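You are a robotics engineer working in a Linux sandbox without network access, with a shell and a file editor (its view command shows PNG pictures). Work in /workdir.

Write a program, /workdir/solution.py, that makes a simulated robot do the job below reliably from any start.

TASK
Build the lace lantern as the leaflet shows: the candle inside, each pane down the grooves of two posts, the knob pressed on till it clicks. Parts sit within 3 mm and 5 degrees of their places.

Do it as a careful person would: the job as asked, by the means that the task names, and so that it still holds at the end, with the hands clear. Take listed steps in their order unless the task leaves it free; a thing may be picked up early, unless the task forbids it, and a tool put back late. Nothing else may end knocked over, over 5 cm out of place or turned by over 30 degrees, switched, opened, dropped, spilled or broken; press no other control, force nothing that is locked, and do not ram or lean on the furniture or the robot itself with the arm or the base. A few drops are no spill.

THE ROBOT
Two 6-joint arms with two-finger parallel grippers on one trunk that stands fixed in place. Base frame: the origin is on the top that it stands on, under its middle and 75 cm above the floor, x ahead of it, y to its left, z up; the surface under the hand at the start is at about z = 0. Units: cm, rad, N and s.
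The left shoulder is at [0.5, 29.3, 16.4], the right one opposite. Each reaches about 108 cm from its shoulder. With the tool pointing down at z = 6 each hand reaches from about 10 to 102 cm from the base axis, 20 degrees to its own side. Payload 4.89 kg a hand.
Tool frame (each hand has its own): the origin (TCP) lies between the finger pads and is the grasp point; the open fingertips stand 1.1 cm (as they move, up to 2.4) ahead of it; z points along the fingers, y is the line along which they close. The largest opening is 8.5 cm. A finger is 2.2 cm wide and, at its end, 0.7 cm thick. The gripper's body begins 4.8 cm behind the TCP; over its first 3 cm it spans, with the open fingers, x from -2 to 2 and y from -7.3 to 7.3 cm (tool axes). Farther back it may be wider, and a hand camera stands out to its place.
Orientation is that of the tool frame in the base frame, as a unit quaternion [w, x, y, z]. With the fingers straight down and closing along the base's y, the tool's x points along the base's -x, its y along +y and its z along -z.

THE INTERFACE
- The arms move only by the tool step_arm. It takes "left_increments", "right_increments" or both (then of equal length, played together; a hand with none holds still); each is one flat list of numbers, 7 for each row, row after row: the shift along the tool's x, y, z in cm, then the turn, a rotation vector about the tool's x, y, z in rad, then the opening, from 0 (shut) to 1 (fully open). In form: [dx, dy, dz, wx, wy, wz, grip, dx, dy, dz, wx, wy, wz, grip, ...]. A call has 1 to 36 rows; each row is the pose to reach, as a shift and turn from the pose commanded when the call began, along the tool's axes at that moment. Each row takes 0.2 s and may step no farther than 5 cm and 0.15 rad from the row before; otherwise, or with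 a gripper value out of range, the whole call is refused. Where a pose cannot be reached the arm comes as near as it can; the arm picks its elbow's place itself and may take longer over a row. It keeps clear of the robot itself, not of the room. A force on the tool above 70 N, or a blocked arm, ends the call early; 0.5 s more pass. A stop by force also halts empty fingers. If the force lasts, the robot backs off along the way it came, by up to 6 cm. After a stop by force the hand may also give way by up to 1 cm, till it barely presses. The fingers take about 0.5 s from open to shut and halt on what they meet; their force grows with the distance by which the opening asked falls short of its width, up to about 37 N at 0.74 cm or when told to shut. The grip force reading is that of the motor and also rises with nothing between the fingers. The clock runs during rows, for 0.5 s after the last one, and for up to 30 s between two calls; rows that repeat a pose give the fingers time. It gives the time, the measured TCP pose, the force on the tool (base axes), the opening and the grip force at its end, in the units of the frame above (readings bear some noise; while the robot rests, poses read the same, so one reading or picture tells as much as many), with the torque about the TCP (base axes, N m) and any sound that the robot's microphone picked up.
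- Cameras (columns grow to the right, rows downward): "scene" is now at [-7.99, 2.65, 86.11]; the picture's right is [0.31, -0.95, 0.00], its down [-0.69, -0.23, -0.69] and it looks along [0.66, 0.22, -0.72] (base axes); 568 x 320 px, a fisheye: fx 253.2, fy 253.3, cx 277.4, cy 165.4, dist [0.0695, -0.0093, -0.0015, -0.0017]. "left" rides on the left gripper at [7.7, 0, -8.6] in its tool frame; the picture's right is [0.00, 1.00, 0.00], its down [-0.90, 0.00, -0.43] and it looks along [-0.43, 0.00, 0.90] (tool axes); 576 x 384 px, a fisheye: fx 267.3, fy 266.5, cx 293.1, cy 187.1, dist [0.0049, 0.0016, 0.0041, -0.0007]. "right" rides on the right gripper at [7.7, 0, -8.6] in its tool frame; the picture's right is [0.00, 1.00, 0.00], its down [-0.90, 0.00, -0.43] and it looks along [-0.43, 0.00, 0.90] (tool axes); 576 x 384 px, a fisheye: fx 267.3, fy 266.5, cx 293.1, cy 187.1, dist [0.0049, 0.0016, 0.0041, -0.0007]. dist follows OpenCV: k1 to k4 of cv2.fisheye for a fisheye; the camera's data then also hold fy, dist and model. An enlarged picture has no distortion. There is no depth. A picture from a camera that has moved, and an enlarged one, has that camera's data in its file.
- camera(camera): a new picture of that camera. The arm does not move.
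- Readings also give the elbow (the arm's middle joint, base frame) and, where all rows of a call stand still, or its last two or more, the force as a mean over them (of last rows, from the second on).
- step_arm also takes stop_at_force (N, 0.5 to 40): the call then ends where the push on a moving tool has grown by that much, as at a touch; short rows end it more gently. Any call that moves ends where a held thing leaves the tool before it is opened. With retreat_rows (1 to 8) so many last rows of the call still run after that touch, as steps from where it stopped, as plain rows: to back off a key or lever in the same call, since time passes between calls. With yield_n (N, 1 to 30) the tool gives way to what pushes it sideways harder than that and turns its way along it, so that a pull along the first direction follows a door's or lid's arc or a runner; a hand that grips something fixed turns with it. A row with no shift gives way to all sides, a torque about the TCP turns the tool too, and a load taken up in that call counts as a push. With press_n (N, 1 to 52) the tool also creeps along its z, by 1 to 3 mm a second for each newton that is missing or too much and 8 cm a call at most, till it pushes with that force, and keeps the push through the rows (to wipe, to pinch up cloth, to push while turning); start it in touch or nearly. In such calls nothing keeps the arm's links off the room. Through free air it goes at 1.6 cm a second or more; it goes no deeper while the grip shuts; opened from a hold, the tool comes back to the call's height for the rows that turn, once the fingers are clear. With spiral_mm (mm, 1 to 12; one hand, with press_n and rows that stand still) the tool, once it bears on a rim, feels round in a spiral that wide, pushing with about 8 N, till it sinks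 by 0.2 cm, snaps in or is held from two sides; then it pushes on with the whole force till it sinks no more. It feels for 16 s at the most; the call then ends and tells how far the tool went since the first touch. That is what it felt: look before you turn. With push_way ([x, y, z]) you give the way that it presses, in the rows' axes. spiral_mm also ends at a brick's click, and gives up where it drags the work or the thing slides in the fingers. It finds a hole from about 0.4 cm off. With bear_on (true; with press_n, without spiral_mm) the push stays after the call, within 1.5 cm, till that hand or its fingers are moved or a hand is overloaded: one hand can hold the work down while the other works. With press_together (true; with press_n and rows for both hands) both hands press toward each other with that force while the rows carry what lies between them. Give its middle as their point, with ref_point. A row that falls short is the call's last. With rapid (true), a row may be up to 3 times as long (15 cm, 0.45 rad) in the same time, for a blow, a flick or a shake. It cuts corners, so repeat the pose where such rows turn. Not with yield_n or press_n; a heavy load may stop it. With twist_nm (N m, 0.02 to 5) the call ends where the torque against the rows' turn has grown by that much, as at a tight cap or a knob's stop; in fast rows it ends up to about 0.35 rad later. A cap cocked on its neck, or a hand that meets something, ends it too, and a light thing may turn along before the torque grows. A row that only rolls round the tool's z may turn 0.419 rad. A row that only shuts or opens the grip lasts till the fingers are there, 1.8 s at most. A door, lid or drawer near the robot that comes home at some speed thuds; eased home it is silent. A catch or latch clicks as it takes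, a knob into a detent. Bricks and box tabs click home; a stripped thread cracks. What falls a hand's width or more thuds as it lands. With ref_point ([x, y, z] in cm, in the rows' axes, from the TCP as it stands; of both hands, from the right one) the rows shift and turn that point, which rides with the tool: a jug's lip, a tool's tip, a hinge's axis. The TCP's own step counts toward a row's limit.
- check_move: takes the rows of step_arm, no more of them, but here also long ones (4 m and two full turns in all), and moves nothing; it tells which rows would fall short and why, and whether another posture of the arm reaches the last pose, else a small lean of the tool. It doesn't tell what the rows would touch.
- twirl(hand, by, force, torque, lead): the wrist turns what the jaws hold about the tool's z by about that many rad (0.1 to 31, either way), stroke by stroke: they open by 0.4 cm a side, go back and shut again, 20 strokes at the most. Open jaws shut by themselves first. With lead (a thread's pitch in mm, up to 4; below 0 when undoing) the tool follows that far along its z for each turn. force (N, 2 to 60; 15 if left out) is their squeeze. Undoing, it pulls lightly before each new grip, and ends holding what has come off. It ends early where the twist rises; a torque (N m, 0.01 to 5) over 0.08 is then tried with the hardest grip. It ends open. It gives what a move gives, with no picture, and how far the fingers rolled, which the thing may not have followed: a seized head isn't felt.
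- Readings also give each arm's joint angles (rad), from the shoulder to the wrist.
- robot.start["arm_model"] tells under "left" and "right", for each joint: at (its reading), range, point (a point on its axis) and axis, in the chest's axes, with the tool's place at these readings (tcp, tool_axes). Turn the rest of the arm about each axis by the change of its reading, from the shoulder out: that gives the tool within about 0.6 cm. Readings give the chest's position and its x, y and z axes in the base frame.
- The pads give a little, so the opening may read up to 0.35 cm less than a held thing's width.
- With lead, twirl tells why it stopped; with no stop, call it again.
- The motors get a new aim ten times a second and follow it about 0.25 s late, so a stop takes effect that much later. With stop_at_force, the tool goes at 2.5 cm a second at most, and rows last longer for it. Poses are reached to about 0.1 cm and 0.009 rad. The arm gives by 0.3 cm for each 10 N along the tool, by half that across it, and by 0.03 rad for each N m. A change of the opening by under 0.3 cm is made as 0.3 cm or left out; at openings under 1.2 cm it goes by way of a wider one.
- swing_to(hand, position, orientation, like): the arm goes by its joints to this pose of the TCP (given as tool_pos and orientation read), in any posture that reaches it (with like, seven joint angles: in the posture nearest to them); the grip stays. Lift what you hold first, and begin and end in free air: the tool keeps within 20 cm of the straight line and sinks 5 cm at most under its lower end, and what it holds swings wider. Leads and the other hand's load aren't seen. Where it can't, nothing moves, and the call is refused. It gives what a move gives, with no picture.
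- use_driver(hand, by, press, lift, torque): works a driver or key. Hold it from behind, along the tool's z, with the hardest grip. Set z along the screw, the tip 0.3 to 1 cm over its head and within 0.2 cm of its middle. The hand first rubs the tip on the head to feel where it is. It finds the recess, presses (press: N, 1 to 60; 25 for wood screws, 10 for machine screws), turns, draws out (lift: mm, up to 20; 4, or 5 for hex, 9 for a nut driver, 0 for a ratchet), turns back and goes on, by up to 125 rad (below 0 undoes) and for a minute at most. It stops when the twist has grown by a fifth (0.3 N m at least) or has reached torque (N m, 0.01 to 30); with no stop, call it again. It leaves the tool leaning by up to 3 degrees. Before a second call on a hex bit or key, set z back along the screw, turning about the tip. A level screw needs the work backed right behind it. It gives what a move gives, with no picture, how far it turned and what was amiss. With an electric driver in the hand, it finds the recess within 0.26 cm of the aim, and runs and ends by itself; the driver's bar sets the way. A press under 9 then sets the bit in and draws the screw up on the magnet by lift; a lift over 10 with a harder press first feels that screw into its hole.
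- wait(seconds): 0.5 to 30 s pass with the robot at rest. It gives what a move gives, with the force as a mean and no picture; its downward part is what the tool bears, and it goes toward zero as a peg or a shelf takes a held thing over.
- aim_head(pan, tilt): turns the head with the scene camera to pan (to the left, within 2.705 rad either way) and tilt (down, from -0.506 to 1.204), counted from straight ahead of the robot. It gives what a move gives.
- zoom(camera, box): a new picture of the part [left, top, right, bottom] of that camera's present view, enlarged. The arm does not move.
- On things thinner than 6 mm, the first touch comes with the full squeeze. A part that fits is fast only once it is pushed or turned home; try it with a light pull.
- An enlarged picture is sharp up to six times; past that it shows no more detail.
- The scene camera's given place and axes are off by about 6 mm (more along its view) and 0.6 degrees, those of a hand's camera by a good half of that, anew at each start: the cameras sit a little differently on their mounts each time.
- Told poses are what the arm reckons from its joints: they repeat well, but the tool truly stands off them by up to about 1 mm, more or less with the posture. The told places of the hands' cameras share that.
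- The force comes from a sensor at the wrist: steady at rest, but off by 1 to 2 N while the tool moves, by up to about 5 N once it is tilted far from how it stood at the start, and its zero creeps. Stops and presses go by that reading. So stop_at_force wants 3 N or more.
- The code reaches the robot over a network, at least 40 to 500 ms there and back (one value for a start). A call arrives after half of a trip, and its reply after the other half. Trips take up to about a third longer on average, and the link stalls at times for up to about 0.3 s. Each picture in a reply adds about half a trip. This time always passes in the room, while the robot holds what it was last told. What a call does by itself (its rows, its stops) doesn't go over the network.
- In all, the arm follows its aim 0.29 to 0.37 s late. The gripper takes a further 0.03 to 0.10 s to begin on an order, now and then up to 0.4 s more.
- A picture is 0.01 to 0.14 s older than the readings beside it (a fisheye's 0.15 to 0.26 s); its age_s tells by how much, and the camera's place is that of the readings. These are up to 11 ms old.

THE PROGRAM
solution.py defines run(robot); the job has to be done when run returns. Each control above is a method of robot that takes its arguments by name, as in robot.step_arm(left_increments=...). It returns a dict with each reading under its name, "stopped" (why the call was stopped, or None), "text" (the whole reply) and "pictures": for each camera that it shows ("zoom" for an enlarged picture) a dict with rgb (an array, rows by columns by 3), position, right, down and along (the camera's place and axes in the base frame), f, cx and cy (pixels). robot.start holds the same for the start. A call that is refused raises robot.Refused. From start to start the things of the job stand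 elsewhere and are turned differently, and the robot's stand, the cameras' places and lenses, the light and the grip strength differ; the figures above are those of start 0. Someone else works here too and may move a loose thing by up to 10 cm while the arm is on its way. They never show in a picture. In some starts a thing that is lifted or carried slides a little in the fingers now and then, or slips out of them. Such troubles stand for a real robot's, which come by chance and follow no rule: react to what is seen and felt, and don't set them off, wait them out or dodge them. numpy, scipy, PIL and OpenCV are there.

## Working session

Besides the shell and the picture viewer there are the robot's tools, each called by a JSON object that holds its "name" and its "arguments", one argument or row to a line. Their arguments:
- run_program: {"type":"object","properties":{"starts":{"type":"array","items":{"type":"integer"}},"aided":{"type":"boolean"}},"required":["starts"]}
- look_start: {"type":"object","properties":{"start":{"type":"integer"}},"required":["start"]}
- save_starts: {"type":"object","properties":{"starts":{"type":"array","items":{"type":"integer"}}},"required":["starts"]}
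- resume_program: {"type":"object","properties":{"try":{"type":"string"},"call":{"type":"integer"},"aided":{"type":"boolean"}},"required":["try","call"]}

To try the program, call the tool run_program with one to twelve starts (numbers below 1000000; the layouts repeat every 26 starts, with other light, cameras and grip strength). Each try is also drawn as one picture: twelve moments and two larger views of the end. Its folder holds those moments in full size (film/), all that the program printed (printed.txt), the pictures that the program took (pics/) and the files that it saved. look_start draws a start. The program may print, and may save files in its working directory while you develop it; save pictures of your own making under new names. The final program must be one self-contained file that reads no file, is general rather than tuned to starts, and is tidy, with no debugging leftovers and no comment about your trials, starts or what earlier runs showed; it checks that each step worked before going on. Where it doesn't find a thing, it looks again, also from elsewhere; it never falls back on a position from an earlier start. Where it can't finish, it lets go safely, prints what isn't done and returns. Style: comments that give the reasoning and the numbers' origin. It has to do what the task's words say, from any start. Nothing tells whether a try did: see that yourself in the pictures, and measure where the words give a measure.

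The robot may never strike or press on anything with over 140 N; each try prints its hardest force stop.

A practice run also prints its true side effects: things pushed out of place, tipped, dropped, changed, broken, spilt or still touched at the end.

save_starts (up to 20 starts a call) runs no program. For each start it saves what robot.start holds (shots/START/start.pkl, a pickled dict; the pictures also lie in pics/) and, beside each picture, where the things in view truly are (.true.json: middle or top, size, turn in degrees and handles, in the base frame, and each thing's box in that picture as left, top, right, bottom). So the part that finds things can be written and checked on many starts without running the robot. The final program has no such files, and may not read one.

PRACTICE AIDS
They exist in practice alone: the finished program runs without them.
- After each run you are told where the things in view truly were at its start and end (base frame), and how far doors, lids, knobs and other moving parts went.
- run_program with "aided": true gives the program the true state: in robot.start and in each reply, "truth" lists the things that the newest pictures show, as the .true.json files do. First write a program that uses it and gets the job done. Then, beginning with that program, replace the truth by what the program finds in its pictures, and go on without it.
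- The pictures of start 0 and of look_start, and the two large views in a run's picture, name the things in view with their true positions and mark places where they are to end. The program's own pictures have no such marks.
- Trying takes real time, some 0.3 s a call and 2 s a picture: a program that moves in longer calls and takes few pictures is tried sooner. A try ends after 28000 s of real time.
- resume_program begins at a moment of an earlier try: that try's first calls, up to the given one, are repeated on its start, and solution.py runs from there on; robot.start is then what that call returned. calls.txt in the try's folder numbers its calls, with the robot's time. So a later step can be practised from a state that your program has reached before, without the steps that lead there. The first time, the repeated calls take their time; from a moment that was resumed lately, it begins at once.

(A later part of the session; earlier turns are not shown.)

```bash
cd /workdir/dev; cat p2_view.py p3_parts.py
```

```text
# --------------------------------------------------------------------------
# Pictures
# --------------------------------------------------------------------------

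class View:
    """A picture with its camera. `told` is the camera's pose as the robot gives it."""

    def __init__(self, picture, mount=np.eye(4)):
        self.rgb = np.asarray(picture["rgb"])
        self.told = np.eye(4)
        axes = np.column_stack([picture["right"], picture["down"], picture["along"]])
        left, _, right = np.linalg.svd(axes)
        self.told[:3, :3], self.told[:3, 3] = left @ right, picture["position"]
        self.focal = np.array([picture["f"], picture.get("fy", picture["f"])], float)
        self.centre = np.array([picture["cx"], picture["cy"]], float)
        self.fisheye = np.asarray(picture["dist"]) if picture.get("model") == "fisheye" else None
        self.size = np.array(self.rgb.shape[1::-1])
        self.smooth = cv2.GaussianBlur(self.rgb.astype(np.float32), (0, 0), 0.8)
        self.screens, self.table = [], None
        self.remount(mount)

    def remount(self, mount):
        self.camera = self.told @ mount
        self.eye = self.camera[:3, 3]

    def project(self, points):
        local = (np.asarray(points, float) - self.eye) @ self.camera[:3, :3]
        if self.fisheye is None:
            scale = 1 / np.maximum(local[..., 2], 1e-3)
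        else:
            radius = np.maximum(np.hypot(local[..., 0], local[..., 1]), 1e-9)
            angle = np.minimum(np.arctan2(radius, local[..., 2]), 1.45)
            scale = self.bent(angle) / radius
        return local[..., :2] * scale[..., None] * self.focal + self.centre

    def bent(self, angle):
        k, square = self.fisheye, angle * angle
        return angle * (1 + square * (k[0] + square * (k[1] + square * (k[2] + square * k[3]))))

    def rays(self, pixels):
        flat = (np.asarray(pixels, float) - self.centre) / self.focal
        if self.fisheye is not None:
            radius = np.maximum(np.linalg.norm(flat, axis=-1), 1e-9)
            angles = np.linspace(0, 1.45, 300)
            flat = flat * (np.tan(np.interp(radius, self.bent(angles), angles)) / radius)[..., None]
        return unit(np.concatenate([flat, np.ones_like(flat[..., :1])], -1) @ self.camera[:3, :3].T)

    def on_plane(self, pixels, height):
        rays = self.rays(pixels)
        return self.eye + rays * ((height - self.eye[2]) / np.minimum(rays[..., 2], -1e-3))[..., None]

    def holds(self, pixels, border=2):
        return np.all((pixels >= border) & (pixels <= self.size - 1 - border), axis=-1)

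    def pixels_per_cm(self, point):
        return self.focal[0] / np.linalg.norm(point - self.eye)

    def shows(self, points, screens=(), grow=0.03):
        """Which points lie in the picture with neither the robot nor one of `screens` before them."""
        shown = self.holds(self.project(points), 3)
        if self.fisheye is not None:
            shown &= unit(points - self.eye) @ self.camera[:3, 2] > 0.55      # the lens's circle ends at 1 rad
        for screen in [*self.screens, *screens]:
            shown[shown] = ~screen.hides(points[shown], self.eye, grow)
        return shown

    def tints(self):
        """Log ratios of red and of blue to green, and the log of green. They are counted from the
        table top's ratios, which cancels the camera's cast."""
        red, green, blue = np.moveaxis(np.log(self.smooth + 4), 2, 0)
        return red - green - self.table[0], blue - green - self.table[1], green

    def colour(self, name):
        """Where the picture has a colour class."""
        warm, cold, green = self.tints()
        return {"wood": (np.abs(warm) < 0.1) & (np.abs(cold) < 0.12) & (green > np.log(35)),
                "pale": (warm < -0.11) & (warm > -0.38) & (cold > -0.05) & (green > np.log(95)),
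                "mint": (warm < -0.37) & (green > np.log(50)) & (cold < 0.32),
                "gold": (cold < -0.22) & (warm < 0.25) & (green > np.log(35)),
                "red": (warm + cold > 0.12) & (warm > -0.08) & (green > np.log(30))}[name]


def sample(image, pixels):
    """Bilinear samples of an image at an array of pixels of any shape."""
    flat = np.asarray(pixels, np.float32).reshape(-1, 2)
    padded = np.zeros((-(-max(len(flat), 1) // 1024) * 1024, 2), np.float32)
    padded[:len(flat)] = flat
    values = cv2.remap(image, padded.reshape(-1, 1024, 2), None, cv2.INTER_LINEAR,
                       borderMode=cv2.BORDER_REPLICATE)
    return values.reshape((-1,) + image.shape[2:])[:len(flat)].reshape(pixels.shape[:-1] + image.shape[2:])


# --------------------------------------------------------------------------
# Shapes: the edges a part shows and the solids that hide things behind them
# --------------------------------------------------------------------------

class Solid:
    """A convex solid, normals . x <= offsets."""

    def __init__(self, normals, offsets):
        self.normals, self.offsets = np.asarray(normals, float), np.asarray(offsets, float)

    @staticmethod
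    def box(low, high):
        return Solid(np.vstack([np.eye(3), -np.eye(3)]), np.r_[high, -np.asarray(low, float)])

    @staticmethod
    def taper(sides, radius0, z0, radius1, z1):
        """A frustum about z; the radii reach to the middles of its sides."""
        angles = 2 * np.pi * np.arange(sides) / sides
        slope = (radius1 - radius0) / (z1 - z0)
        normals = np.c_[np.cos(angles), np.sin(angles), np.full(sides, -slope)] / np.hypot(1, slope)
        offsets = np.full(sides, (radius0 - slope * z0) / np.hypot(1, slope))
        return Solid(np.vstack([normals, UP, -UP]), np.r_[offsets, z1, -z0])

    def moved(self, T):
        normals = self.normals @ T[:3, :3].T
        return Solid(normals, self.offsets + normals @ T[:3, 3])

    def hides(self, points, eye, grow=0.0):
        """Whether the lines from the points to the eye pass through the solid."""
        room = self.offsets + grow - points @ self.normals.T
        rate = (eye - points) @ self.normals.T
        when = room / np.where(np.abs(rate) < 1e-9, 1e-9, rate)
        enter = np.where(rate < 0, when, 0).max(-1)
        leave = np.where(rate >= 0, when, 1).min(-1)
        return np.maximum(enter, 0) < np.minimum(leave, 1)


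class Balls:
    """Spheres that hide things, for the robot's own links."""

    def __init__(self, middles, radii):
        self.middles, self.radii = middles, radii

    def hides(self, points, eye, grow=0.0):
        sight, middles = points - eye, self.middles - eye
        length = np.linalg.norm(sight, axis=1, keepdims=True)
        along = np.clip(sight / length @ middles.T, 0, None)
        nearest = np.minimum(along, length)
        gap = np.sum(middles ** 2, 1) - along ** 2 + (along - nearest) ** 2
        return np.any(gap < (self.radii + grow) ** 2, axis=1)


class Shape:
    def __init__(self):
        self.points, self.tangents = np.zeros((0, 3)), np.zeros((0, 3))
        self.barrels, self.solids = [], []

    def line(self, start, end, step):
        """An edge, sampled away from its ends, where other edges disturb the picture."""
        start, end = np.asarray(start, float), np.asarray(end, float)
        count = max(2, int(round(np.linalg.norm(end - start) / step)))
        share = (np.arange(count) + 1) / (count + 1)
        self.add(start + share[:, None] * (end - start), np.tile(unit(end - start), (count, 1)))

    def loop(self, corners, step):
        for start, end in zip(corners, np.roll(corners, -1, axis=0)):
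            self.line(start, end, step)

    def ring(self, radius, z, count, x=0.0, y=0.0):
        angles = 2 * np.pi * np.arange(count) / count
        cos, sin = np.cos(angles), np.sin(angles)
        self.add(np.c_[x + radius * cos, y + radius * sin, np.full(count, z)], np.c_[-sin, cos, 0 * cos])

    def barrel(self, radius0, z0, radius1, z1, count):
        """A round wall about z: its outline depends on where it is seen from."""
        self.barrels.append((radius0, z0, radius1, z1, count))
        self.solids.append(Solid.taper(20, radius0 * 0.985, z0, radius1 * 0.985, z1))

    def add(self, points, tangents):
        self.points = np.vstack([self.points, points])
        self.tangents = np.vstack([self.tangents, tangents])

    def edges(self, eye):
        """Edge points and directions that the shape itself leaves in view of an eye in its frame."""
        points, tangents = [self.points], [self.tangents]
        for radius0, z0, radius1, z1, count in self.barrels:
            at_eye = radius0 + (radius1 - radius0) * (eye[2] - z0) / (z1 - z0)
            distance = np.hypot(eye[0], eye[1])
            if abs(at_eye) < distance:
                share = (np.arange(count) + 1) / (count + 1)
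                for side in (-1, 1):
                    angle = np.arctan2(eye[1], eye[0]) + side * np.arccos(at_eye / distance)
                    way = np.array([np.cos(angle), np.sin(angle), 0])
                    start, end = radius0 * way + z0 * UP, radius1 * way + z1 * UP
                    points.append(start + share[:, None] * (end - start))
                    tangents.append(np.tile(unit(end - start), (count, 1)))
        points, tangents = np.vstack(points), np.vstack(tangents)
        hidden = np.zeros(len(points), bool)
        for solid in self.solids:
            hidden |= solid.hides(points, eye, -0.01)
        return points[~hidden], tangents[~hidden]


def square(half, z, x=0.0, y=0.0):
    return np.array([[x + half, y + half, z], [x - half, y + half, z],
                     [x - half, y - half, z], [x + half, y - half, z]])


# --------------------------------------------------------------------------
# Fitting a shape's edges to pictures
# --------------------------------------------------------------------------

def outline(view, shape, T, screens):
    """A shape's edge points in view, their pixels, the edges' directions there, and the share in view."""
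    points, tangents = shape.edges(carry(inverse(T), view.eye))
    world = carry(T, points)
    pixels = view.project(world)
    along = view.project(carry(T, points + 0.01 * tangents)) - pixels
    shown = view.shows(world, screens)
    # Edges seen nearly end on have no direction in the picture.
    keep = shown & (np.linalg.norm(along, axis=1) > 0.001 * view.pixels_per_cm(T[:3, 3]))
    return points[keep], pixels[keep], unit(along[keep]), shown.mean()


class Match:
    """For each edge point of a shape in view, the picture's edges across it within `reach` px."""

    def __init__(self, view, shape, T, reach, screens=()):
        self.view = view
        self.points, self.pixels, along, self.share = outline(view, shape, T, screens)
        self.normals = np.c_[-along[:, 1], along[:, 0]]
        steps = np.arange(-np.ceil(reach) - 2, np.ceil(reach) + 2.1, 1.0)
        across = self.pixels[:, None] + steps[:, None] * self.normals[:, None]
        profile = sum(sample(view.smooth, across + slide * along[:, None]) for slide in (-1.5, 0, 1.5)) / 3
        slope = np.linalg.norm(profile[:, 2:] - profile[:, :-2], axis=2) / 2
        before, middle, after = slope[:, :-2], slope[:, 1:-1], slope[:, 2:]
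        peak = (middle >= before) & (middle > after) & (middle > FAINTEST_EDGE)
        self.offsets = steps[2:-2] + 0.5 * (before - after) / np.minimum(before - 2 * middle + after, -1e-6) * peak
        self.strength = np.where(peak, middle / (middle + CLEAR_EDGE), 0)

    def shift(self, T):
        """How far, across the edges, the points have moved in the picture at another pose."""
        return np.sum((self.view.project(carry(T, self.points)) - self.pixels) * self.normals, axis=1)

    def misfit(self, T, spread):
        """Distance to each point's likeliest edge, and the weight that this pairing deserves."""
        gaps = self.shift(T)[:, None] - self.offsets
        likely = self.strength / (1 + (gaps / spread) ** 2) ** 2
        best = np.arange(len(gaps)), likely.argmax(axis=1)
        return gaps[best], likely[best]


FAINTEST_EDGE = 2.0     # grey levels per px; grain and wood pattern mostly stay below this
CLEAR_EDGE = 6.0        # an edge this steep gets half of the full weight


def settle(matches, place, start, slack, spread, rounds=6):
    """Gauss-Newton on the numbers x, with a prior of width `slack` about 0.

    place(x) gives the shape's pose for every match. Returns x and its covariance."""
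    x, slack = np.array(start, float), np.asarray(slack, float)
    free = np.flatnonzero(slack > 0)
    for _ in range(rounds):
        poses = place(x)
        pairs = [m.misfit(T, spread) for m, T in zip(matches, poses)]
        gaps, weights = (np.concatenate(column) for column in zip(*pairs))
        here = np.concatenate([m.shift(T) for m, T in zip(matches, poses)])
        columns = []
        for index in free:
            nudged = x.copy()
            nudged[index] += 1e-4
            columns.append((np.concatenate([m.shift(T) for m, T in zip(matches, place(nudged))]) - here) / 1e-4)
        J = np.column_stack(columns)
        weights = weights / spread ** 2
        information = J.T @ (J * weights[:, None]) + np.diag(slack[free] ** -2.0)
        x[free] -= np.linalg.solve(information, J.T @ (weights * gaps) + x[free] / slack[free] ** 2)
    place(x)
    doubt = np.zeros(len(x))
    doubt[free] = np.sqrt(np.diag(np.linalg.inv(information)))
    return x, doubt


# --------------------------------------------------------------------------
# The kit. Sizes are in cm, measured in enlarged pictures of the parts. Each
# part's frame has its origin in the middle of its underside, with z up.
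# --------------------------------------------------------------------------

PITCH = 5.2             # sockets, panes and frame holes lie this far from the lantern's axis
BASE_TOP = 2.2
POST_TOP = 14.2         # over the table, with the post in its socket


def circle(radius, z, count=12):
    angles = 2 * np.pi * (np.arange(count) + 0.5) / count
    return np.c_[radius * np.cos(angles), radius * np.sin(angles), np.full(count, z)]


def base_shape():
    shape = Shape()
    shape.loop(square(7.5, BASE_TOP), 0.5)
    for x, y, _ in square(PITCH, 0):
        shape.loop(square(0.615, BASE_TOP - 0.11, x, y), 0.4)       # throat, under the chamfer
    shape.solids.append(Solid.box([-7.5, -7.5, 0], [7.5, 7.5, BASE_TOP - 0.12]))
    return shape


def cup_shape():
    shape = Shape()
    shape.ring(2.4, 1.7, 48)
    shape.ring(2.1, 1.7, 16)
    shape.ring(2.4, 0.0, 24)
    shape.barrel(2.4, 0.0, 2.4, 1.7, 3)
    return shape


def candle_shape():
    shape = Shape()
    shape.ring(1.9, 4.4, 40)
    shape.ring(1.9, 0.0, 24)
    shape.barrel(1.9, 0.0, 1.9, 4.4, 8)
    shape.barrel(0.45, 5.1, 0.08, 6.4, 3)                           # the flame
    return shape


def post_shape():
    """The grooves face +x and +y: 0.4 wide, 0.5 deep, flaring to 0.77 at the top."""
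    shape = Shape()
    half, mouth, floor, foot, top = 0.9, 0.385, 0.4, 1.5, 13.5
    outline = [(-half, -half), (half, -half), (half, -mouth), (floor, -mouth), (floor, mouth), (half, mouth),
               (half, half), (mouth, half), (mouth, floor), (-mouth, floor), (-mouth, half), (-half, half)]
    shape.loop(np.array([(x, y, top) for x, y in outline]), 0.2)
    shape.loop(square(half, foot), 0.4)
    for corner in square(half, foot):
        shape.line(corner, corner + (top - foot) * UP, 1.0)
    for side in (-0.2, 0.2):
        shape.line((half, side, foot), (half, side, top - 0.7), 1.5)
        shape.line((side, half, foot), (side, half, top - 0.7), 1.5)
    shape.solids += [Solid.box([-half, -half, foot], [half, half, top]), Solid.taper(8, 0.37, top, 0.25, 14.6)]
    return shape


def pane_shape():
    shape = Shape()
    half, thick, top, bevel = 4.75, 0.15, 11.95, 0.35
    for y in (-thick, thick):
        shape.line((bevel - half, y, top), (half - bevel, y, top), 0.45)
        for x in (-half, half):
            shape.line((x, y, bevel), (x, y, top - bevel), 1.0)
    for side in (-1, 1):
        for x, z in ((half - bevel, top), (half, top - bevel), (half, bevel)):
            shape.line((side * x, -thick, z), (side * x, thick, z), 0.1)
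    shape.solids += [Solid.box([-half, -thick, bevel], [half, thick, top - bevel]),
                     Solid.box([bevel - half, -thick, 0], [half - bevel, thick, top])]
    return shape


def frame_shape():
    shape = Shape()
    shape.loop(square(6.5, 1.2), 0.6)
    shape.loop(square(3.9, 1.2), 0.6)
    shape.loop(square(6.5, 0.0), 1.5)
    for quarter in range(4):
        turned = level(0, 0, 0, quarter * QUARTER)
        shape.ring(0.62, 1.2, 6, *carry(turned, (PITCH, PITCH, 0))[:2])
        shape.solids.append(Solid.box([3.9, -6.5, 0], [6.5, 6.5, 1.2]).moved(turned))
    return shape


def roof_shape():
    """A plug 0.9 tall under the eaves fits the frame's window; the collar carries the knob's pin."""
    shape = Shape()
    shape.loop(square(6.0, 1.3), 0.5)
    shape.loop(square(6.0, 0.9), 1.5)
    for eave, ridge in zip(square(6.0, 1.3), square(1.6, 4.1)):
        shape.line(eave, ridge, 1.2)
    shape.ring(1.3, 6.0, 20)
    shape.barrel(1.3, 4.1, 1.3, 6.0, 3)
    shape.barrel(0.3, 6.0, 0.3, 6.8, 2)
    shape.solids += [Solid.taper(4, 6.0, 0.9, 6.0, 1.3), Solid.taper(4, 6.0, 1.3, 1.6, 4.1)]
    return shape


def knob_shape():
    shape = Shape()
    shape.ring(1.38, 2.6, 36)
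    shape.ring(1.38, 1.4, 36)
    shape.ring(0.8, 0.0, 12)
    shape.barrel(1.38, 1.4, 1.38, 2.6, 4)
    shape.barrel(1.38, 2.6, 0.53, 3.13, 2)
    shape.barrel(0.8, 0.0, 0.8, 1.4, 3)
    return shape


def board_shape():
    shape = Shape()
    shape.loop(square(6.0, 2.2), 1.0)
    for x, y, _ in square(3.0, 0):
        shape.loop(square(0.615, 2.09, x, y), 0.4)
    shape.solids.append(Solid.box([-6, -6, 0], [6, 6, 2.08]))
    return shape


RACK_SLOTS = (-6.75, -2.25, 2.25, 6.75)


def rack_shape():
    shape = Shape()
    shape.loop(square(1, 3.0) * (4, 9, 1), 1.0)
    for y, side in itertools.product(RACK_SLOTS, (-0.2, 0.2)):
        shape.line((-4, y + side, 3), (4, y + side, 3), 1.6)
    shape.solids.append(Solid.box([-4, -9, 0], [4, 9, 3]))
    return shape


def pads_shape():
    """The finger pads as the hand's camera sees them at the full opening, in the tool frame."""
    shape = Shape()
    half, rubber, tip, root = 4.26, 0.16, 1.04, -2.71
    for side in (-1, 1):
        shape.line((1.097, side * (half + rubber), tip - 0.5), (1.097, side * (half + rubber), root), 0.15)
        shape.line((-1.097, side * half, tip - 0.5), (-1.097, side * half, root), 0.15)
        shape.line((-0.7, side * half, tip), (0.7, side * half, tip), 0.1)
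        shape.line((1.097, side * (half + rubber), root), (1.097, side * (half + 0.67), root), 0.06)
        shape.line((-1.097, side * half, root), (-1.097, side * (half + 0.25), root), 0.06)
    return shape


LEAFLET_FACE = pose((0, -9.8, 0.5), (np.radians(60), 0, 0))         # an A3 sheet leaning back on a stand


def leaflet_shape():
    shape = Shape()
    shape.loop(carry(LEAFLET_FACE, [(-21, 0, 0), (21, 0, 0), (21, 30, 0), (-21, 30, 0)]), 1.2)
    shape.solids.append(Solid.box([-21, 0, -0.3], [21, 30, 0]).moved(LEAFLET_FACE))
    return shape


def block(low, high, T=np.eye(4)):
    """A box for clearance checks: its middle's pose and its half sizes."""
    low, high = np.asarray(low, float), np.asarray(high, float)
    return T @ pose((low + high) / 2), (high - low) / 2


def column(half, z0, z1):
    return block((-half, -half, z0), (half, half, z1))


class Kind:
    """What is known of one kind of thing.

    colour: its colour class; period: the yaw after which it looks the same (0 if round);
    skin: points on it that show that colour; halo: points just off it, which don't;
    blocks: boxes around it; holds: the kind and the poses of the parts that stand in it."""

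    def __init__(self, name, shape, colour, period, skin, halo, blocks, holds=(None, ())):
        self.name, self.shape, self.colour, self.period = name, shape, colour, period
        self.skin, self.halo = np.reshape(skin, (-1, 3)), np.reshape(halo, (-1, 3))
        self.blocks, self.holds = blocks, holds
        # Points at most 2.5 cm apart that fill its boxes.
        self.points = np.vstack([carry(T, list(itertools.product(*(np.linspace(-h, h, 2 + int(h / 1.25)) for h in half))))
                                 for T, half in blocks])
        self.height = self.points[:, 2].max()


class Piece:
    """One thing on the table. While it stands in a `holder` (the board, the rack or the lantern's base),
    `place` is its proper pose in that holder's frame."""

    def __init__(self, kind, T):
        self.kind, self.T = kind, T
        self.holder = self.place = None
        self.astray = False         # it has left the fingers or its place, and T no longer holds

    def seat(self, holder, place):
        self.holder, self.place, self.T = holder, place, holder.T @ place

    def built_in(self):
        return self.holder is not None and self.holder.kind is BASE

    def stands(self):
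        """Whether it stands upright on the table, rather than lying as it fell."""
        return tilt_of(self.T) < 0.06 and self.T[2, 3] < 0.7

    def lies_at(self, T):
        """Whether it is within the job's 3 mm and 5 degrees of a pose; a round part may be turned about its axis."""
        off = inverse(T) @ self.T
        turn = np.linalg.norm(turn_of(off)) if self.kind.period else tilt_of(off)
        return np.linalg.norm(self.middle() - carry(T, self.kind.height / 2 * UP)) < 0.3 and turn < np.radians(5)

    def middle(self):
        return carry(self.T, self.kind.height / 2 * UP)

    def solids(self):
        return [solid.moved(self.T) for solid in self.kind.shape.solids]

    def blocks(self):
        return [(self.T @ T, half) for T, half in self.kind.blocks]

    def points(self):
        return carry(self.T, self.kind.points)


BASE = Kind("base", base_shape(), "pale", QUARTER,
            np.vstack([circle(4.0, 2.2, 8), square(6.7, 2.2), circle(6.7, 2.2, 12)]),
            np.vstack([circle(11.5, 2.2), square(9, 2.2)]), [column(7.5, 0, 2.2)])
CUP = Kind("cup", cup_shape(), "gold", 0, np.vstack([circle(2.1, 1.7), circle(1, 1, 4)]), circle(3.9, 1.0),
           [column(2.4, 0, 1.7)])
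CANDLE = Kind("candle", candle_shape(), "pale", 0, np.vstack([circle(1.4, 4.4, 8), circle(1.2, 2, 6)]),
              circle(3.8, 2.5), [column(1.9, 0, 4.4), column(0.5, 4.4, 6.4)])
POST = Kind("post", post_shape(), "mint", QUARTER, [(0, 0, z) for z in (4, 6.5, 9, 11.5)], [],
            [column(0.9, 1.5, 13.5), column(0.6, 0, 14.65)])
PANE = Kind("pane", pane_shape(), "red", np.pi,
            [(x, 0, z) for x in (-4.2, 0, 4.2) for z in (10.6, 11.5)] + [(-4.2, 0, 6), (4.2, 0, 6)], [],
            [block((-4.75, -0.15, 0), (4.75, 0.15, 11.95))])
FRAME = Kind("frame", frame_shape(), "mint", QUARTER,
             [carry(level(0, 0, 0, k * QUARTER), [(5.2, y, 1.2) for y in (-3.6, -1.2, 1.2, 3.6)]) for k in range(4)],
             np.vstack([circle(2.5, 1.2, 6), circle(10, 1.2, 8)]),
             [block((3.9, -6.5, 0), (6.5, 6.5, 1.2), level(0, 0, 0, k * QUARTER)) for k in range(4)])
ROOF = Kind("roof", roof_shape(), "pale", QUARTER,
            np.vstack([circle(3.0, 3.0, 6), circle(5.2, 1.7, 8), square(5.2, 1.7)]),
            np.vstack([circle(9.5, 1.3), square(7.2, 1.3)]),
            [column(6.0, 0, 2.0), column(4.9, 0, 3.0), column(3.3, 0, 3.6), column(2.4, 0, 4.1),
             column(1.3, 0, 6.0), column(0.3, 0, 7.0)])
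KNOB = Kind("knob", knob_shape(), "gold", 0, np.vstack([circle(1.0, 2.2, 8), circle(0.4, 2.8, 3)]), circle(2.8, 1.8),
            [column(0.8, 0, 1.4), column(1.4, 1.4, 3.13)])
BOARD = Kind("post board", board_shape(), "mint", QUARTER, [], [(0, 0, 7), *circle(7.5, 7, 8)],
             [column(6, 0, 2.2)], (POST, [level(x, y, 0.7) for x, y, _ in square(3, 0)]))
RACK = Kind("pane rack", rack_shape(), "red", np.pi, [], square(1, 11.5) * (6.5, 8, 1),
            [block((-4, -9, 0), (4, 9, 3))], (PANE, [level(0, y, 0.6) for y in RACK_SLOTS]))
PADS = Kind("finger pads", pads_shape(), None, 0, [], [], [block((-1.1, -5, -2.7), (1.1, 5, 1.1))])
LEAFLET = Kind("leaflet", leaflet_shape(), "pale", 2 * np.pi,
               carry(LEAFLET_FACE, [(x, y, 0) for x in (-19, -9, 0, 9, 19) for y in (2, 10, 26)]),
               [(x, -13, 0) for x in (-18, -9, 0, 9, 18)] + [(-24, -8, 0), (24, -8, 0)],
               [block((-21, 0, -4), (21, 30, 0), LEAFLET_FACE), block((-21, 2, 0), (21, 10, 22))])
```

```bash
cd /workdir/dev; cat p4_reach.py p5_find.py | head -c 29000
```

```text
# --------------------------------------------------------------------------
# Reach and clearance. The controller doesn't keep the arms off the room, so
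# every move is first tried on this model. Lengths follow the robot's arm_model.
# --------------------------------------------------------------------------

UPPER_ARM, FOREARM, WRIST, HAND = 42.5, 39.2, 10.0, 24.2
SHOULDER_IN, ELBOW_IN, WRIST_IN = 13.8, 0.7, 13.4       # sideways offsets, toward the trunk
SHOULDER_SWEEP = 21.8                                   # the shoulder's cap circles this far out
# The joints' ranges less a reserve, and short of the stretched elbow and the folded wrist.
JOINT_LOW = np.array([-2.9, -1.0, 0.3, -1.1, 0.35, -2.95])
JOINT_HIGH = np.array([2.9, 1.9, 2.8, 4.7, 2.79, 2.95])
LINK_RADII = np.array([6.0, 5.5, 6.0, 4.3, 4.3, 4.3, 4.3])
LINK_SPHERES = (4, 8, 4, 9, 4, 3, 5)
FULL_OPENING = 8.52
LINK_MARGIN = 1.2       # covers the links' estimated thickness and a first sighting's error
SELF_MARGIN = 3.2       # as much as check_move wants between the open hand and its own arm
TRAVEL_MARGIN = 2.0     # the hand lags its aim at speed and cuts corners by about 1 cm


def fingertip(width):
    """How far the tips stand ahead of the TCP: they swing on links 5.7 cm long."""
    return 2.4 - 5.7 * (1 - np.sqrt(1 - (width / 11.4 - 0.1) ** 2))


def hand_spheres(*widths):
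    """Rows of x, y, z, radius in the tool frame: the camera, then pads and finger links at these openings."""
    spheres = [(7.7, 0, -10.0, 2.8), (4.5, 0, -12.0, 2.8)]
    for width, side in itertools.product(widths, (-1, 1)):
        tip, half = fingertip(width), width / 2
        spheres += [(x, side * (half + radius), tip - back, radius)
                    for x in (-0.65, 0.65) for back, radius in ((0.45, 0.45), (1.7, 0.5), (3.0, 0.65))]
        spheres += [(0, side * (half + 1.6), tip - 5.2, 1.7), (0, side * (4.2 + 0.15 * width), -7.0, 2.1)]
    return np.array(spheres)


class Boxes:
    """Obstacles: boxes, each with a pose, half sizes and a rounding radius."""

    def __init__(self, blocks):
        self.axes = np.hstack([b[0][:3, :3] for b in blocks]).astype(np.float32)
        self.middles = np.concatenate([b[0][:3, 3] @ b[0][:3, :3] for b in blocks]).astype(np.float32)
        self.halves = np.concatenate([b[1] for b in blocks]).astype(np.float32)
        self.roundings = np.array([b[2] if len(b) > 2 else 0 for b in blocks], np.float32)

    def distances(self, points):
        outside = np.abs(points.reshape(-1, 3).astype(np.float32) @ self.axes - self.middles) - self.halves
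        outside = np.maximum(outside, 0) ** 2
        distances = np.sqrt(outside[:, 0::3] + outside[:, 1::3] + outside[:, 2::3]) - self.roundings
        return distances.reshape(points.shape[:-1] + (-1,))


def rod(start, end, radius):
    along = unit(end - start)
    across = unit(np.cross(along, np.eye(3)[np.abs(along).argmin()]))
    T = pose((start + end) / 2)
    T[:3, :3] = np.column_stack([across, np.cross(along, across), along])
    return T, np.array([0, 0, np.linalg.norm(end - start) / 2]), radius


def between(T0, T1, count):
    """Poses on the straight way from one pose to another, both included."""
    turn, shift = turn_of(inverse(T0) @ T1), T1[:3, 3] - T0[:3, 3]
    return np.array([shifted(T0 @ pose(turn=share * turn), share * shift) for share in np.linspace(0, 1, count)])


class Linkage:
    """One arm's six joints, in the posture that it starts in: elbow up, hand below the wrist."""

    def __init__(self, side, root):
        self.side, self.root = side, np.asarray(root, float)
        self.foot = rod(self.root * (1, 1, 0), self.root + UP, 7.0)

    def plane(self, heading):
        cos, sin = np.cos(heading), np.sin(heading)
        return np.stack([cos, sin, 0 * cos], -1), self.side * np.stack([-sin, cos, 0 * cos], -1)

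    def joints(self, poses):
        """Joint rows for tool poses, or None if one is out of reach."""
        poses = np.reshape(poses, (-1, 4, 4))
        x, z = poses[:, :3, 0], poses[:, :3, 2]
        wrist = poses[:, :3, 3] - HAND * z - self.root
        radius = np.hypot(wrist[:, 0], wrist[:, 1])
        if radius.min() < WRIST_IN:
            return None
        heading = np.arctan2(wrist[:, 1], wrist[:, 0]) - self.side * np.arcsin(WRIST_IN / radius)
        ahead, inward = self.plane(heading)
        link = unit(self.side * np.cross(z, inward))
        out, up = np.sum((wrist - WRIST * link) * ahead, 1), wrist[:, 2] - WRIST * link[:, 2]
        elbow = np.arccos(np.clip((out ** 2 + up ** 2 - UPPER_ARM ** 2 - FOREARM ** 2) / (2 * UPPER_ARM * FOREARM), -1, 1))
        lean = np.arctan2(out, up) - np.arctan2(FOREARM * np.sin(elbow), UPPER_ARM + FOREARM * np.cos(elbow))
        dip = np.arctan2(-link[:, 2], np.sum(link * ahead, 1))
        roll = self.side * np.arctan2(np.sum(np.cross(x, link) * z, 1), -np.sum(link * x, 1))
        q = np.column_stack([wrap(self.side * heading), lean, elbow, lean + elbow - dip,
                             np.arccos(np.clip(np.sum(z * inward, 1), -1, 1)), roll])
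        return q if self.sound(q) and np.abs(np.diff(q, axis=0)).max(initial=0) < 1.5 else None

    @staticmethod
    def sound(q):
        """Whether joint rows keep within their ranges and the wrist well ahead of the shoulder's axis:
        over that axis, the controller may flip the arm into another posture."""
        _, lean, elbow, pitch = np.reshape(q, (-1, 6)).T[:4]
        ahead = UPPER_ARM * np.sin(lean) + FOREARM * np.sin(lean + elbow) + WRIST * np.cos(lean + elbow - pitch)
        return np.all((q >= JOINT_LOW) & (q <= JOINT_HIGH)) and ahead.min() > 10

    def chain(self, q):
        """Tool poses for joint rows, and the two ends of each link."""
        turn, lean, elbow, pitch, swivel, roll = np.reshape(q, (-1, 6)).T[:, :, None]
        ahead, inward = self.plane(self.side * turn[:, 0])
        knee = self.root + UPPER_ARM * (np.sin(lean) * ahead + np.cos(lean) * UP)
        cuff = knee + FOREARM * (np.sin(lean + elbow) * ahead + np.cos(lean + elbow) * UP)
        dip = lean + elbow - pitch
        link = np.cos(dip) * ahead - np.sin(dip) * UP
        z = np.cos(swivel) * inward - np.sin(swivel) * (np.sin(dip) * ahead + np.cos(dip) * UP)
        x = -np.cos(roll) * link - self.side * np.sin(roll) * np.cross(z, link)
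        wrist = cuff + WRIST_IN * inward + WRIST * link
        poses = np.tile(np.eye(4), (len(z), 1, 1))
        poses[:, :3] = np.stack([x, np.cross(z, x), z, wrist + HAND * z], -1)
        cap = (SHOULDER_SWEEP - LINK_RADII[0]) * inward
        links = [(self.root + 0 * cap, self.root + cap), (self.root + SHOULDER_IN * inward, knee + SHOULDER_IN * inward),
                 (knee + cap, knee), (knee + ELBOW_IN * inward, cuff + ELBOW_IN * inward),
                 (cuff - inward, cuff + WRIST_IN * inward), (wrist - (WRIST + 2.5) * link, wrist),
                 (wrist - 3 * z, wrist + (HAND - 10) * z)]
        return poses, np.array(links)

    def spheres(self, q, hand):
        """Middles (for each joint row) and radii of the spheres that fill the links and `hand`."""
        poses, links = self.chain(q)
        middles = [start[:, None] + np.linspace(0, 1, count)[:, None] * (end - start)[:, None]
                   for (start, end), count in zip(links, LINK_SPHERES)]
        middles.append(hand[:, :3] @ poses[:, :3, :3].transpose(0, 2, 1) + poses[:, None, :3, 3])
        return np.concatenate(middles, 1), np.r_[np.repeat(LINK_RADII, LINK_SPHERES), hand[:, 3]]

    def blocks(self, q):
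        """The arm as an obstacle."""
        (T,), links = self.chain(q)
        return ([rod(start[0], end[0], radius) for (start, end), radius in zip(links, LINK_RADII)] +
                [block((-2, -7.3, -8), (2, 7.3, 2.4), T), block((0, -2.8, -14), (10.5, 2.8, -7), T)])


class Clearance:
    """How an arm fits among obstacles, with its hand opened to `widths` and the points `load` in it."""

    def __init__(self, linkage, blocks, widths, margin, load=np.zeros((0, 3))):
        self.linkage, self.boxes, self.foot = linkage, Boxes(blocks), Boxes([linkage.foot])
        real = np.vstack([hand_spheres(*widths), np.c_[load, np.zeros(len(load))]])
        # The controller reckons with wide open fingers, so their spheres follow; they only count against the arm.
        self.hand = np.vstack([real, hand_spheres(FULL_OPENING)[2:]])
        self.bulky = sum(LINK_SPHERES) + 2                          # links and camera, before the fingers
        self.wanted = np.r_[np.full(self.bulky, max(LINK_MARGIN, margin - 0.5)), np.full(len(real) - 2, margin),
                            np.full(len(self.hand) - len(real), -99)]

    def spare(self, q):
        """For each joint row, the room beyond the margin between each sphere and each obstacle."""
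        middles, radii = self.linkage.spheres(q, self.hand)
        room = self.boxes.distances(middles) - (radii + self.wanted)[:, None]
        # From the last link on, the arm can also meet its own foot, shoulder and upper arm.
        inner, outer = sum(LINK_SPHERES[:2]), sum(LINK_SPHERES[:-1])
        own = np.linalg.norm(middles[:, outer:, None] - middles[:, None, :inner], axis=3) - radii[:inner]
        own = np.concatenate([own, self.foot.distances(middles[:, outer:])], 2).min(2) - radii[outer:] - SELF_MARGIN
        return np.dstack([room, np.pad(own, ((0, 0), (outer, 0)), constant_values=99)])

    def rating(self, poses):
        """What it costs to work at these poses, and their joint rows: tight spots and joints near their ends count."""
        q = self.linkage.joints(poses)
        if q is None:
            return np.inf, None
        spare = self.spare(q).min(axis=(0, 2))
        room = spare[:self.bulky].min()
        if spare[self.bulky:].min() < 0 or room < -0.6:
            return np.inf, None
        strain = np.maximum(0.3 - np.minimum(q - JOINT_LOW, JOINT_HIGH - q).min(0), 0).sum()
        return max(2 - room, 0) ** 2 + 6 * strain, q

    def passes(self, rows):
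        """Whether joint rows keep the margins, or at least come no closer to anything than the first row."""
        spare = self.spare(rows)
        return np.all(spare >= np.minimum(spare[0], 0) - 0.1)

    def route(self, start, goal, detours=60):
        """Legs of joint rows from one posture to another, or None.

        Where either end is closer to a thing than the margin, the way may be just as close to it."""
        allowed = np.minimum(self.spare(np.array([start, goal])).min(0), 0) - 0.1

        def clear(leg):
            return leg is not None and self.linkage.sound(leg[1:] if len(leg) > 1 else leg) and np.all(self.spare(leg) >= allowed)

        def swing(q0, q1):
            return np.linspace(q0, q1, 2 + int(np.abs(q1 - q0) @ (25, 20, 15, 8, 8, 4)))

        def rise(q, height):
            (T,), _ = self.linkage.chain(q)
            climb = height - T[2, 3]
            return q[None] if climb < 0.5 else self.linkage.joints(between(T, shifted(T, climb * UP), 2 + int(climb / 2)))

        ends = []
        for height in (0, 14, 20, 26, 31, 36, 42, 48):
            first, last = rise(start, height), rise(goal, height)
            if clear(first) and clear(last):
                ends.append((first, last))
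                if clear(swing(first[-1], last[-1])):
                    return [first, swing(first[-1], last[-1]), last[::-1]]
        chance = np.random.default_rng(0)
        for attempt in range(detours if ends else 0):
            first, last = ends[chance.integers(len(ends))]
            # A stop somewhere between the ends, with the hand drawn in or raised.
            via = first[-1] + chance.uniform(-0.2, 1.2, 6) * (last[-1] - first[-1])
            bend = chance.uniform(-0.6, 0.3), chance.uniform(-0.5, 0.5)
            via = np.clip(via + (0, bend[0], bend[1], sum(bend), 0, 0), JOINT_LOW, JOINT_HIGH)
            if clear(via[None]) and clear(swing(first[-1], via)) and clear(swing(via, last[-1])):
                return [first, swing(first[-1], via), swing(via, last[-1]), last[::-1]]
        return None


# --------------------------------------------------------------------------
# Finding things in pictures
# --------------------------------------------------------------------------

def screens_of(pieces):
    return [solid for piece in pieces for solid in piece.solids()]


def move_together(pieces, motion):
    for piece in pieces:
        piece.T = motion @ piece.T


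def ladder(reach, step):
    count = int(np.ceil(reach / step - 0.3))
    return np.arange(-count, count + 1) * step


def comb(pieces, view, frame, reach, step, around):
    """Motions from a grid along and about the axes of `frame`: those that lay the pieces on the most edges."""
    points = np.vstack([piece.points() for piece in pieces])
    blur = max(0.55 * step * view.pixels_per_cm(points.mean(0)), 0.5)
    soft = cv2.GaussianBlur(view.smooth, (0, 0), blur)
    gx, gy = (cv2.Sobel(soft, cv2.CV_32F, *order) * (np.hypot(blur, 0.8) / 8) for order in ((1, 0), (0, 1)))
    # Edge direction as a doubled angle; a step of 15 grey levels gets half of the full vote.
    field = np.dstack([np.sum(gx * gx - gy * gy, 2), np.sum(2 * gx * gy, 2)])
    field /= np.sum(gx * gx + gy * gy, 2, keepdims=True) + 100

    local = carry(inverse(frame), points)
    levers = [np.linalg.norm(np.delete(local, axis, 1), axis=1).max() for axis in range(3)]
    shifts = np.array(list(itertools.product(*(ladder(r, step) for r in reach[:3]))))
    grid, scores = [], []
    for turn in itertools.product(*(ladder(r, 1.4 * step / lever) for r, lever in zip(reach[3:], levers))):
        motion = frame @ pose(turn=turn) @ inverse(frame)
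        screens = [solid.moved(motion) for solid in screens_of(pieces)]
        world, along = [], []
        for piece in pieces:
            own = [solid for other, solid in zip([p for p in pieces for _ in p.kind.shape.solids], screens)
                   if other is not piece]
            shown, _, ways, _ = outline(view, piece.kind.shape, motion @ piece.T, around + own)
            world.append(carry(motion @ piece.T, shown))
            along.append(ways)
        thin = 1 + sum(map(len, world)) // 200
        world, along = np.vstack(world)[::thin], np.vstack(along)[::thin]
        wanted = np.c_[along[:, 1] ** 2 - along[:, 0] ** 2, -2 * along[:, 0] * along[:, 1]]
        votes = sample(field, view.project(world + (shifts @ frame[:3, :3].T)[:, None]))
        scores.append(np.sum(votes * wanted, axis=(1, 2)) / (len(world) + 10))
        grid.append(np.c_[shifts, np.tile(turn, (len(shifts), 1))])
    grid, scores = np.vstack(grid), np.concatenate(scores)
    # A coarse grid can rank wrongly, as where a row of panes also fits one slot farther on.
    peaks, least = [], 0.7 * scores.max()
    while not peaks or len(peaks) < 3 and step > 0.2 and scores.max() > max(least, 0):
        peaks.append(grid[scores.argmax()])
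        scores[np.linalg.norm((grid - peaks[-1]) * (1, 1, 1, *levers), axis=1) < 3 * step] = -np.inf
    return peaks


def matches_of(pieces, view, reach, around):
    return [Match(view, piece.kind.shape, piece.T, reach, around + screens_of(p for p in pieces if p is not piece))
            for piece in pieces]


def locate(pieces, view, frame, reach, others=(), slack=None):
    """Moves the pieces, as one body, to where the picture shows them; returns how well they fit there.

    They may be off by `reach` (three shifts and three turns in the axes of `frame`). The fine fit
    also frees what `slack` gives a width."""
    around, reach = screens_of(others), np.asarray(reach, float)
    slack = reach if slack is None else np.maximum(reach, slack)
    first = [piece.T for piece in pieces]

    def place(x):
        for piece, T in zip(pieces, first):
            piece.T = frame @ pose(x[:3], x[3:]) @ inverse(frame) @ T
        return [piece.T for piece in pieces]

    scale = view.pixels_per_cm(np.mean([piece.points().mean(0) for piece in pieces], 0))
    step = np.clip(reach[:2].max() / 7, max(0.1, 1.2 / scale), 1.0)
    coarse, fine = max(0.7 * step * scale, 1.0), np.hypot(0.7, 0.02 * scale)
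    results = []
    for x in comb(pieces, view, frame, reach, step, around):
        for spread in np.geomspace(coarse, fine, 2 + int(np.log2(coarse / fine + 0.5))):
            place(x)
            x, _ = settle(matches_of(pieces, view, 2 * spread + 1.5, around), place, x, slack, spread, 4)
        results.append((agreement(pieces, view, around), x))
    fit, x = max(results, key=lambda result: result[0])
    place(x)
    return fit


def agreement(pieces, view, around):
    """From 0 to 1: the share of the pieces' edges that the picture shows, less if little is in view."""
    spread = np.hypot(1.5, 0.05 * view.pixels_per_cm(pieces[0].points().mean(0)))
    matches = matches_of(pieces, view, 2 * spread, around)
    weights = np.concatenate([m.misfit(piece.T, spread)[1] for m, piece in zip(matches, pieces)])
    return weights.sum() / (len(weights) + 3) * enough(len(weights), [m.share for m in matches])


def enough(count, shares):
    """1 where so many edge points, or such shares of them, are enough to judge by; less where they aren't."""
    return min(1, max(2.5 * np.mean(shares), count / 120))


def exposure(pieces, view, around):
    """From 0 to 1: whether enough of the pieces is in view. The picture itself isn't looked at."""
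    outlines = [outline(view, piece.kind.shape, piece.T, around + screens_of(p for p in pieces if p is not piece))
                for piece in pieces]
    return enough(sum(len(points) for points, *_ in outlines), [share for *_, share in outlines])


def follow_up(pieces, view, frame, reaches, others, play):
    """Like locate, for pieces that most likely lie within `play` of where they were. Few edges in view
    can fit in more than one way, so a pose from each wider one of `reaches` has to fit clearly better."""
    first = [piece.T for piece in pieces]
    best, poses = -1, first
    for reach in [np.zeros(6), *reaches]:
        for piece, T in zip(pieces, first):
            piece.T = T
        fit = locate(pieces, view, frame, reach, others, play)
        if fit > best + 0.06:
            best, poses = fit, [piece.T for piece in pieces]
    for piece, T in zip(pieces, poses):
        piece.T = T
    return best


def locate_standing(group, view, reach, others):
    """Like locate, for a thing on the table, with the parts that stand in it, within `reach` cm."""
    holder, *parts = group
    for part in parts:
        part.seat(holder, part.place)
    turn = min(reach / 10, 0.3) if holder.kind.period else 0
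    fit = locate(group, view, holder.T, (reach, reach, 0, 0, 0, turn), others, (0, 0, 0.1, 0, 0, 0))
    if holder.kind.holds[0] and fit > 0.15:
        # Stored parts lean by up to 3 degrees, each its own way, and a pane may stand anywhere along
        # its open-ended slot. Both mislead a fit of the whole, so each is then fitted by itself.
        reaches = [(along, 0.7, 0, 0, 0, 0.02) for along in ((0.4, 4) if holder.kind is RACK else (0.7,))]
        follow_up([holder], view, holder.T, reaches, [*others, *parts], (0.2, 0.2, 0, 0, 0, 0.01))
        for part in parts:
            part.seat(holder, part.place)
            locate_stored(part, view, [*others, *(piece for piece in group if piece is not part)])
        fit = agreement(group, view, screens_of(others))
    return fit


def locate_stored(part, view, others):
    """Measures a post in the board or a pane in the rack, above all its top."""
    top, play = shifted(part.T, 10 * UP), (0.1, 0.1, 0.1, 0.01, 0.004, 0.03)
    if part.kind is POST:
        return locate([part], view, top, (0.4, 0.4, 0, 0, 0, 0), others, play)
    locate([part], view, top, (0.4, 0.6, 0, 0.06, 0, 0), others, play)
    if abs(carry(inverse(part.T), view.eye)[1]) > 2:
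        return follow_up([part], view, part.T, [(4, 0, 0, 0, 0, 0)], others, play)
    locate_edge_on(part, view, part.T, [ladder(4, 0.05), [0], [0]], (0.02, 0, 0))
    return locate([part], view, shifted(part.T, 10 * UP), (0.1, 0.4, 0, 0.05, 0, 0), others, play)


def locate_held(part, view, pinch, others):
    """Measures a part in the hand. It can slide between the pads, mostly straight down, and swing about
    their closing line, the y of `pinch`; but it stays flat against them."""
    frame = pinch.copy()
    frame[:3, 0] = unit(np.cross(pinch[:3, 1], UP))
    frame[:3, 2] = np.cross(frame[:3, 0], frame[:3, 1])
    reaches = [(0, 0, 3.5, 0, 0, 0), (0.4, 0, 0.9, 0, 0.12, 0)]
    if part.kind is PANE:
        locate_edge_on(part, view, frame, [ladder(0.6, 0.1), np.arange(-3.6, 1, 0.06), ladder(0.4, 0.008)],
                       (0.25, 0.04, 1.6))
        reaches = []
    elif part.kind is ROOF:
        reaches.append((0, 0, 0.9, 0, 0, 0.35))         # it can also spin on its round collar
    return follow_up([part], view, frame, reaches, others, (0.08, 0.05, 0.08, 0.006, 0.006, 0.02))


def locate_edge_on(pane, view, frame, ranges, costs):
    """Moves a pane within its plane to where a camera in that plane shows it: as a red stripe, whose
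    two ends are corners.

    `ranges` list the shifts along x and z of `frame` and the swings about its y to try. Two corners leave
    one of these free, so each has its cost per cm or rad."""
    warm, cold, _ = view.tints()
    redness = np.clip((warm + cold) / 0.4, 0, 1)        # a pane has about 0.55, wood and white paper 0
    eye = carry(inverse(pane.T), view.eye)
    side = np.sign(eye[0])
    ends = np.array([(4.75 * side, 0, 0.35) if abs(eye[0]) > 5.2 else (4.55 * side, 0, 11.8), (-4.45 * side, 0, 11.93)])
    steps = np.array([-0.55, -0.35, -0.18, -0.06, 0.06, 0.18, 0.35, 0.55])
    probes = carry(inverse(frame) @ pane.T, ends[:, None] + np.sign(ends[:, None, :1]) * steps[:, None] * (1, 0, 0))
    grid = np.array(list(itertools.product(*ranges)))
    x, z, swing = grid.T[..., None, None]
    cos, sin = np.cos(swing), np.sin(swing)
    moved = np.stack([x + cos * probes[..., 0] + sin * probes[..., 2], probes[..., 1] + 0 * x,
                      z - sin * probes[..., 0] + cos * probes[..., 2]], -1)
    world = carry(frame, moved)
    drops = sample(redness, view.project(world)) @ (-np.sign(steps) / 4)
    shown = view.shows(world[:, :, 3].reshape(-1, 3)).reshape(drops.shape)
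    scores = np.where(shown, drops, 0.25).sum(1) - np.abs(grid) @ costs
    x, z, swing = grid[scores.argmax()]
    pane.T = frame @ pose((x, 0, z), (0, swing, 0)) @ inverse(frame) @ pane.T


def coloured(pieces, view, others):
    """The share of the pieces' skin in view that has their colour, less that share of the halo round them."""
    kind = pieces[0].kind
    mask, screens = view.colour(kind.colour).astype(np.float32), screens_of(others)
    skin = np.vstack([carry(piece.T, piece.kind.skin) for piece in pieces if piece.kind.colour == kind.colour])
    shares = []
    for points in (skin, carry(pieces[0].T, kind.halo)):
        points = points[view.shows(points, screens)]
        shares.append(sample(mask, view.project(points)).sum() / (len(points) + 1))
    return shares[0] - shares[1]


def stock(kind, T):
    """A new piece, followed by the parts that stand in it if it is a holder."""
    pieces = [Piece(kind, T)]
    for place in kind.holds[1]:
        pieces.append(Piece(kind.holds[0], T))
        pieces[-1].seat(pieces[0], place)
    return pieces


CELL = 0.5
TABLE = np.stack(np.meshgrid(np.arange(-24, 100, CELL), np.arange(-90, 104, CELL), [0.0], indexing="ij"), -1)[:, :, 0]


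def uncovered(view, pieces, on_table=None):
    """The pixels whose line of sight gets down past the robot and the known pieces, to a point `on_table`."""
    pixels = np.stack(np.meshgrid(*(np.arange(1, size, 3.0) for size in view.size)), -1)
    points = view.on_plane(pixels.reshape(-1, 2), 0)
    free = view.shows(points, screens_of(pieces), 0.4) & (on_table is None or on_table(points))
    free = cv2.resize(free.reshape(pixels.shape[:2]).astype(np.float32), tuple(map(int, view.size)),
                      interpolation=cv2.INTER_NEAREST)
    return np.pad(free[1:-1, 1:-1], 1)


def hunches(pieces, view, free, area):
    """Poses on the table, best first, at which the first of a group of pieces would explain the colours:
    its own colour on its skin (up to 1 point) and bare wood round it (up to 0.6)."""
    kind, origin = pieces[0].kind, inverse(pieces[0].T)
    skin = np.vstack([carry(origin @ piece.T, piece.kind.skin) for piece in pieces if piece.kind.colour == kind.colour])
    terms = []
    for points, colour, weight in ((skin, kind.colour, 1.0), (kind.halo, "wood", 0.6)):
        mask = view.colour(colour).astype(np.float32)
        # Posts and panes are only a few pixels wide, and their fringes take on a mixed colour.
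        votes = (2 * (cv2.dilate(mask, np.ones((3, 3))) if kind.holds[0] and colour != "wood" else mask) - 1) * free
        heights = points[:, 2].round(1)
        layers = {z: sample(votes, view.project(TABLE + z * UP)) * np.float32(weight / len(points)) for z in set(heights)}
        terms += [(point / CELL, layers[z]) for point, z in zip(points, heights)]
    radius = np.hypot(skin[:, 0], skin[:, 1]).max()
    period = kind.period if len(pieces) == 1 + len(kind.holds[1]) else 2 * np.pi
    best, best_yaw = np.full(area.shape, -1, np.float32), np.zeros(area.shape)
    for yaw in np.arange(0, period, min(0.12, 1.6 / radius)) if period else [0.0]:
        turn = level(0, 0, 0, yaw)[:2, :3]
        score = sum(np.roll(layer, -np.rint(turn @ point).astype(int), (0, 1)) for point, layer in terms)
        best_yaw[score > best] = yaw
        best = np.maximum(best, score)
    best = cv2.GaussianBlur(best, (0, 0), 0.8) * area
    found = []
    while best.max() > 0.6 and len(found) < 3:
        cell = np.unravel_index(best.argmax(), best.shape)
        found.append(level(*TABLE[cell], best_yaw[cell]))
        best[np.linalg.norm(TABLE - TABLE[cell], axis=2) < max(4, radius)] = 0
    return found


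def unexplained(view, kind, pieces, on_table):
    """A vote for each pixel that a part of this kind shows there, from -1 to 1. It is faint where a
    known piece has the same colour or may hide the part, and nil where the table isn't behind it."""
    alike = [piece for piece in pieces
             if piece.kind is LEAFLET or piece.kind.colour == kind.colour and not piece.kind.holds[0]]
    mask = view.colour(kind.colour).astype(np.float32)
    votes = mask * (0.1 + 0.9 * uncovered(view, alike)) - (1 - mask) * (0.4 + 0.6 * uncovered(view, pieces))
    return cv2.GaussianBlur(votes * uncovered(view, [], on_table), (0, 0), 1.0)


def surface(kind, chance):
    """Points spread evenly over a part, counted from its middle, and the outward normals there."""
    def depths(points):
        return [solid.offsets - points @ solid.normals.T for solid in kind.shape.solids]

    points = chance.uniform(kind.points.min(0), kind.points.max(0), (30000, 3))
    found = []
    for solid, depth in zip(kind.shape.solids, depths(points)):
        shell = (depth.min(1) > 0) & (depth.min(1) < 0.1)
        found.append(np.c_[points[shell], solid.normals[depth[shell].argmin(1)]])
    found = chance.permutation(np.vstack(found))
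    outer = np.max([depth.min(1) for depth in depths(found[:, :3] + 0.2 * found[:, 3:])], 0) < 0
    return found[outer, :3][:120] - kind.height / 2 * UP, found[outer, 3:][:120]


def relief(pieces):
    """For each cell of the table, the height at which something that falls there comes to rest."""
    heights = np.zeros(TABLE.shape[:2], np.float32)
    for T, half in (b for piece in pieces if piece.kind is not LEAFLET for b in piece.blocks()):
        corners = carry(T, half * list(itertools.product((-1, 1), repeat=3)))
        hull = cv2.convexHull(np.rint((corners - TABLE[0, 0])[:, 1::-1] / CELL).astype(np.int32))
        heights = np.maximum(heights, cv2.fillConvexPoly(np.zeros_like(heights), hull, float(corners[:, 2].max())))
    return heights


def tumbled_hunches(kind, looks, heights, spot, allowed, chance):
    """Poses, best first, in which a part that fell near `spot` would explain the votes in all `looks`.

    Random poses are drawn along the lines of sight to the part's colour: upright, on the side or upside
    down. The best of each sort are improved by ever smaller random changes. `allowed` tests positions."""
    points, normals = surface(kind, chance)

    def score(positions, turns):
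        axes = turns.as_matrix()
        world = positions[:, None] + points @ axes.transpose(0, 2, 1)
        total = 0
        for view, votes in looks:
            # Weighted so, the sum runs over the part's silhouette, which on average is a quarter of its surface.
            facing = np.maximum(np.einsum("nij,ni->nj", axes, unit(view.eye - positions)) @ normals.T, 0)
            total += 4 * np.mean(facing * sample(votes, view.project(world)), 1) / len(looks)
        # It has to rest on something, and can't be inside anything.
        over = world[..., 2] - sample(heights, (world - 
```

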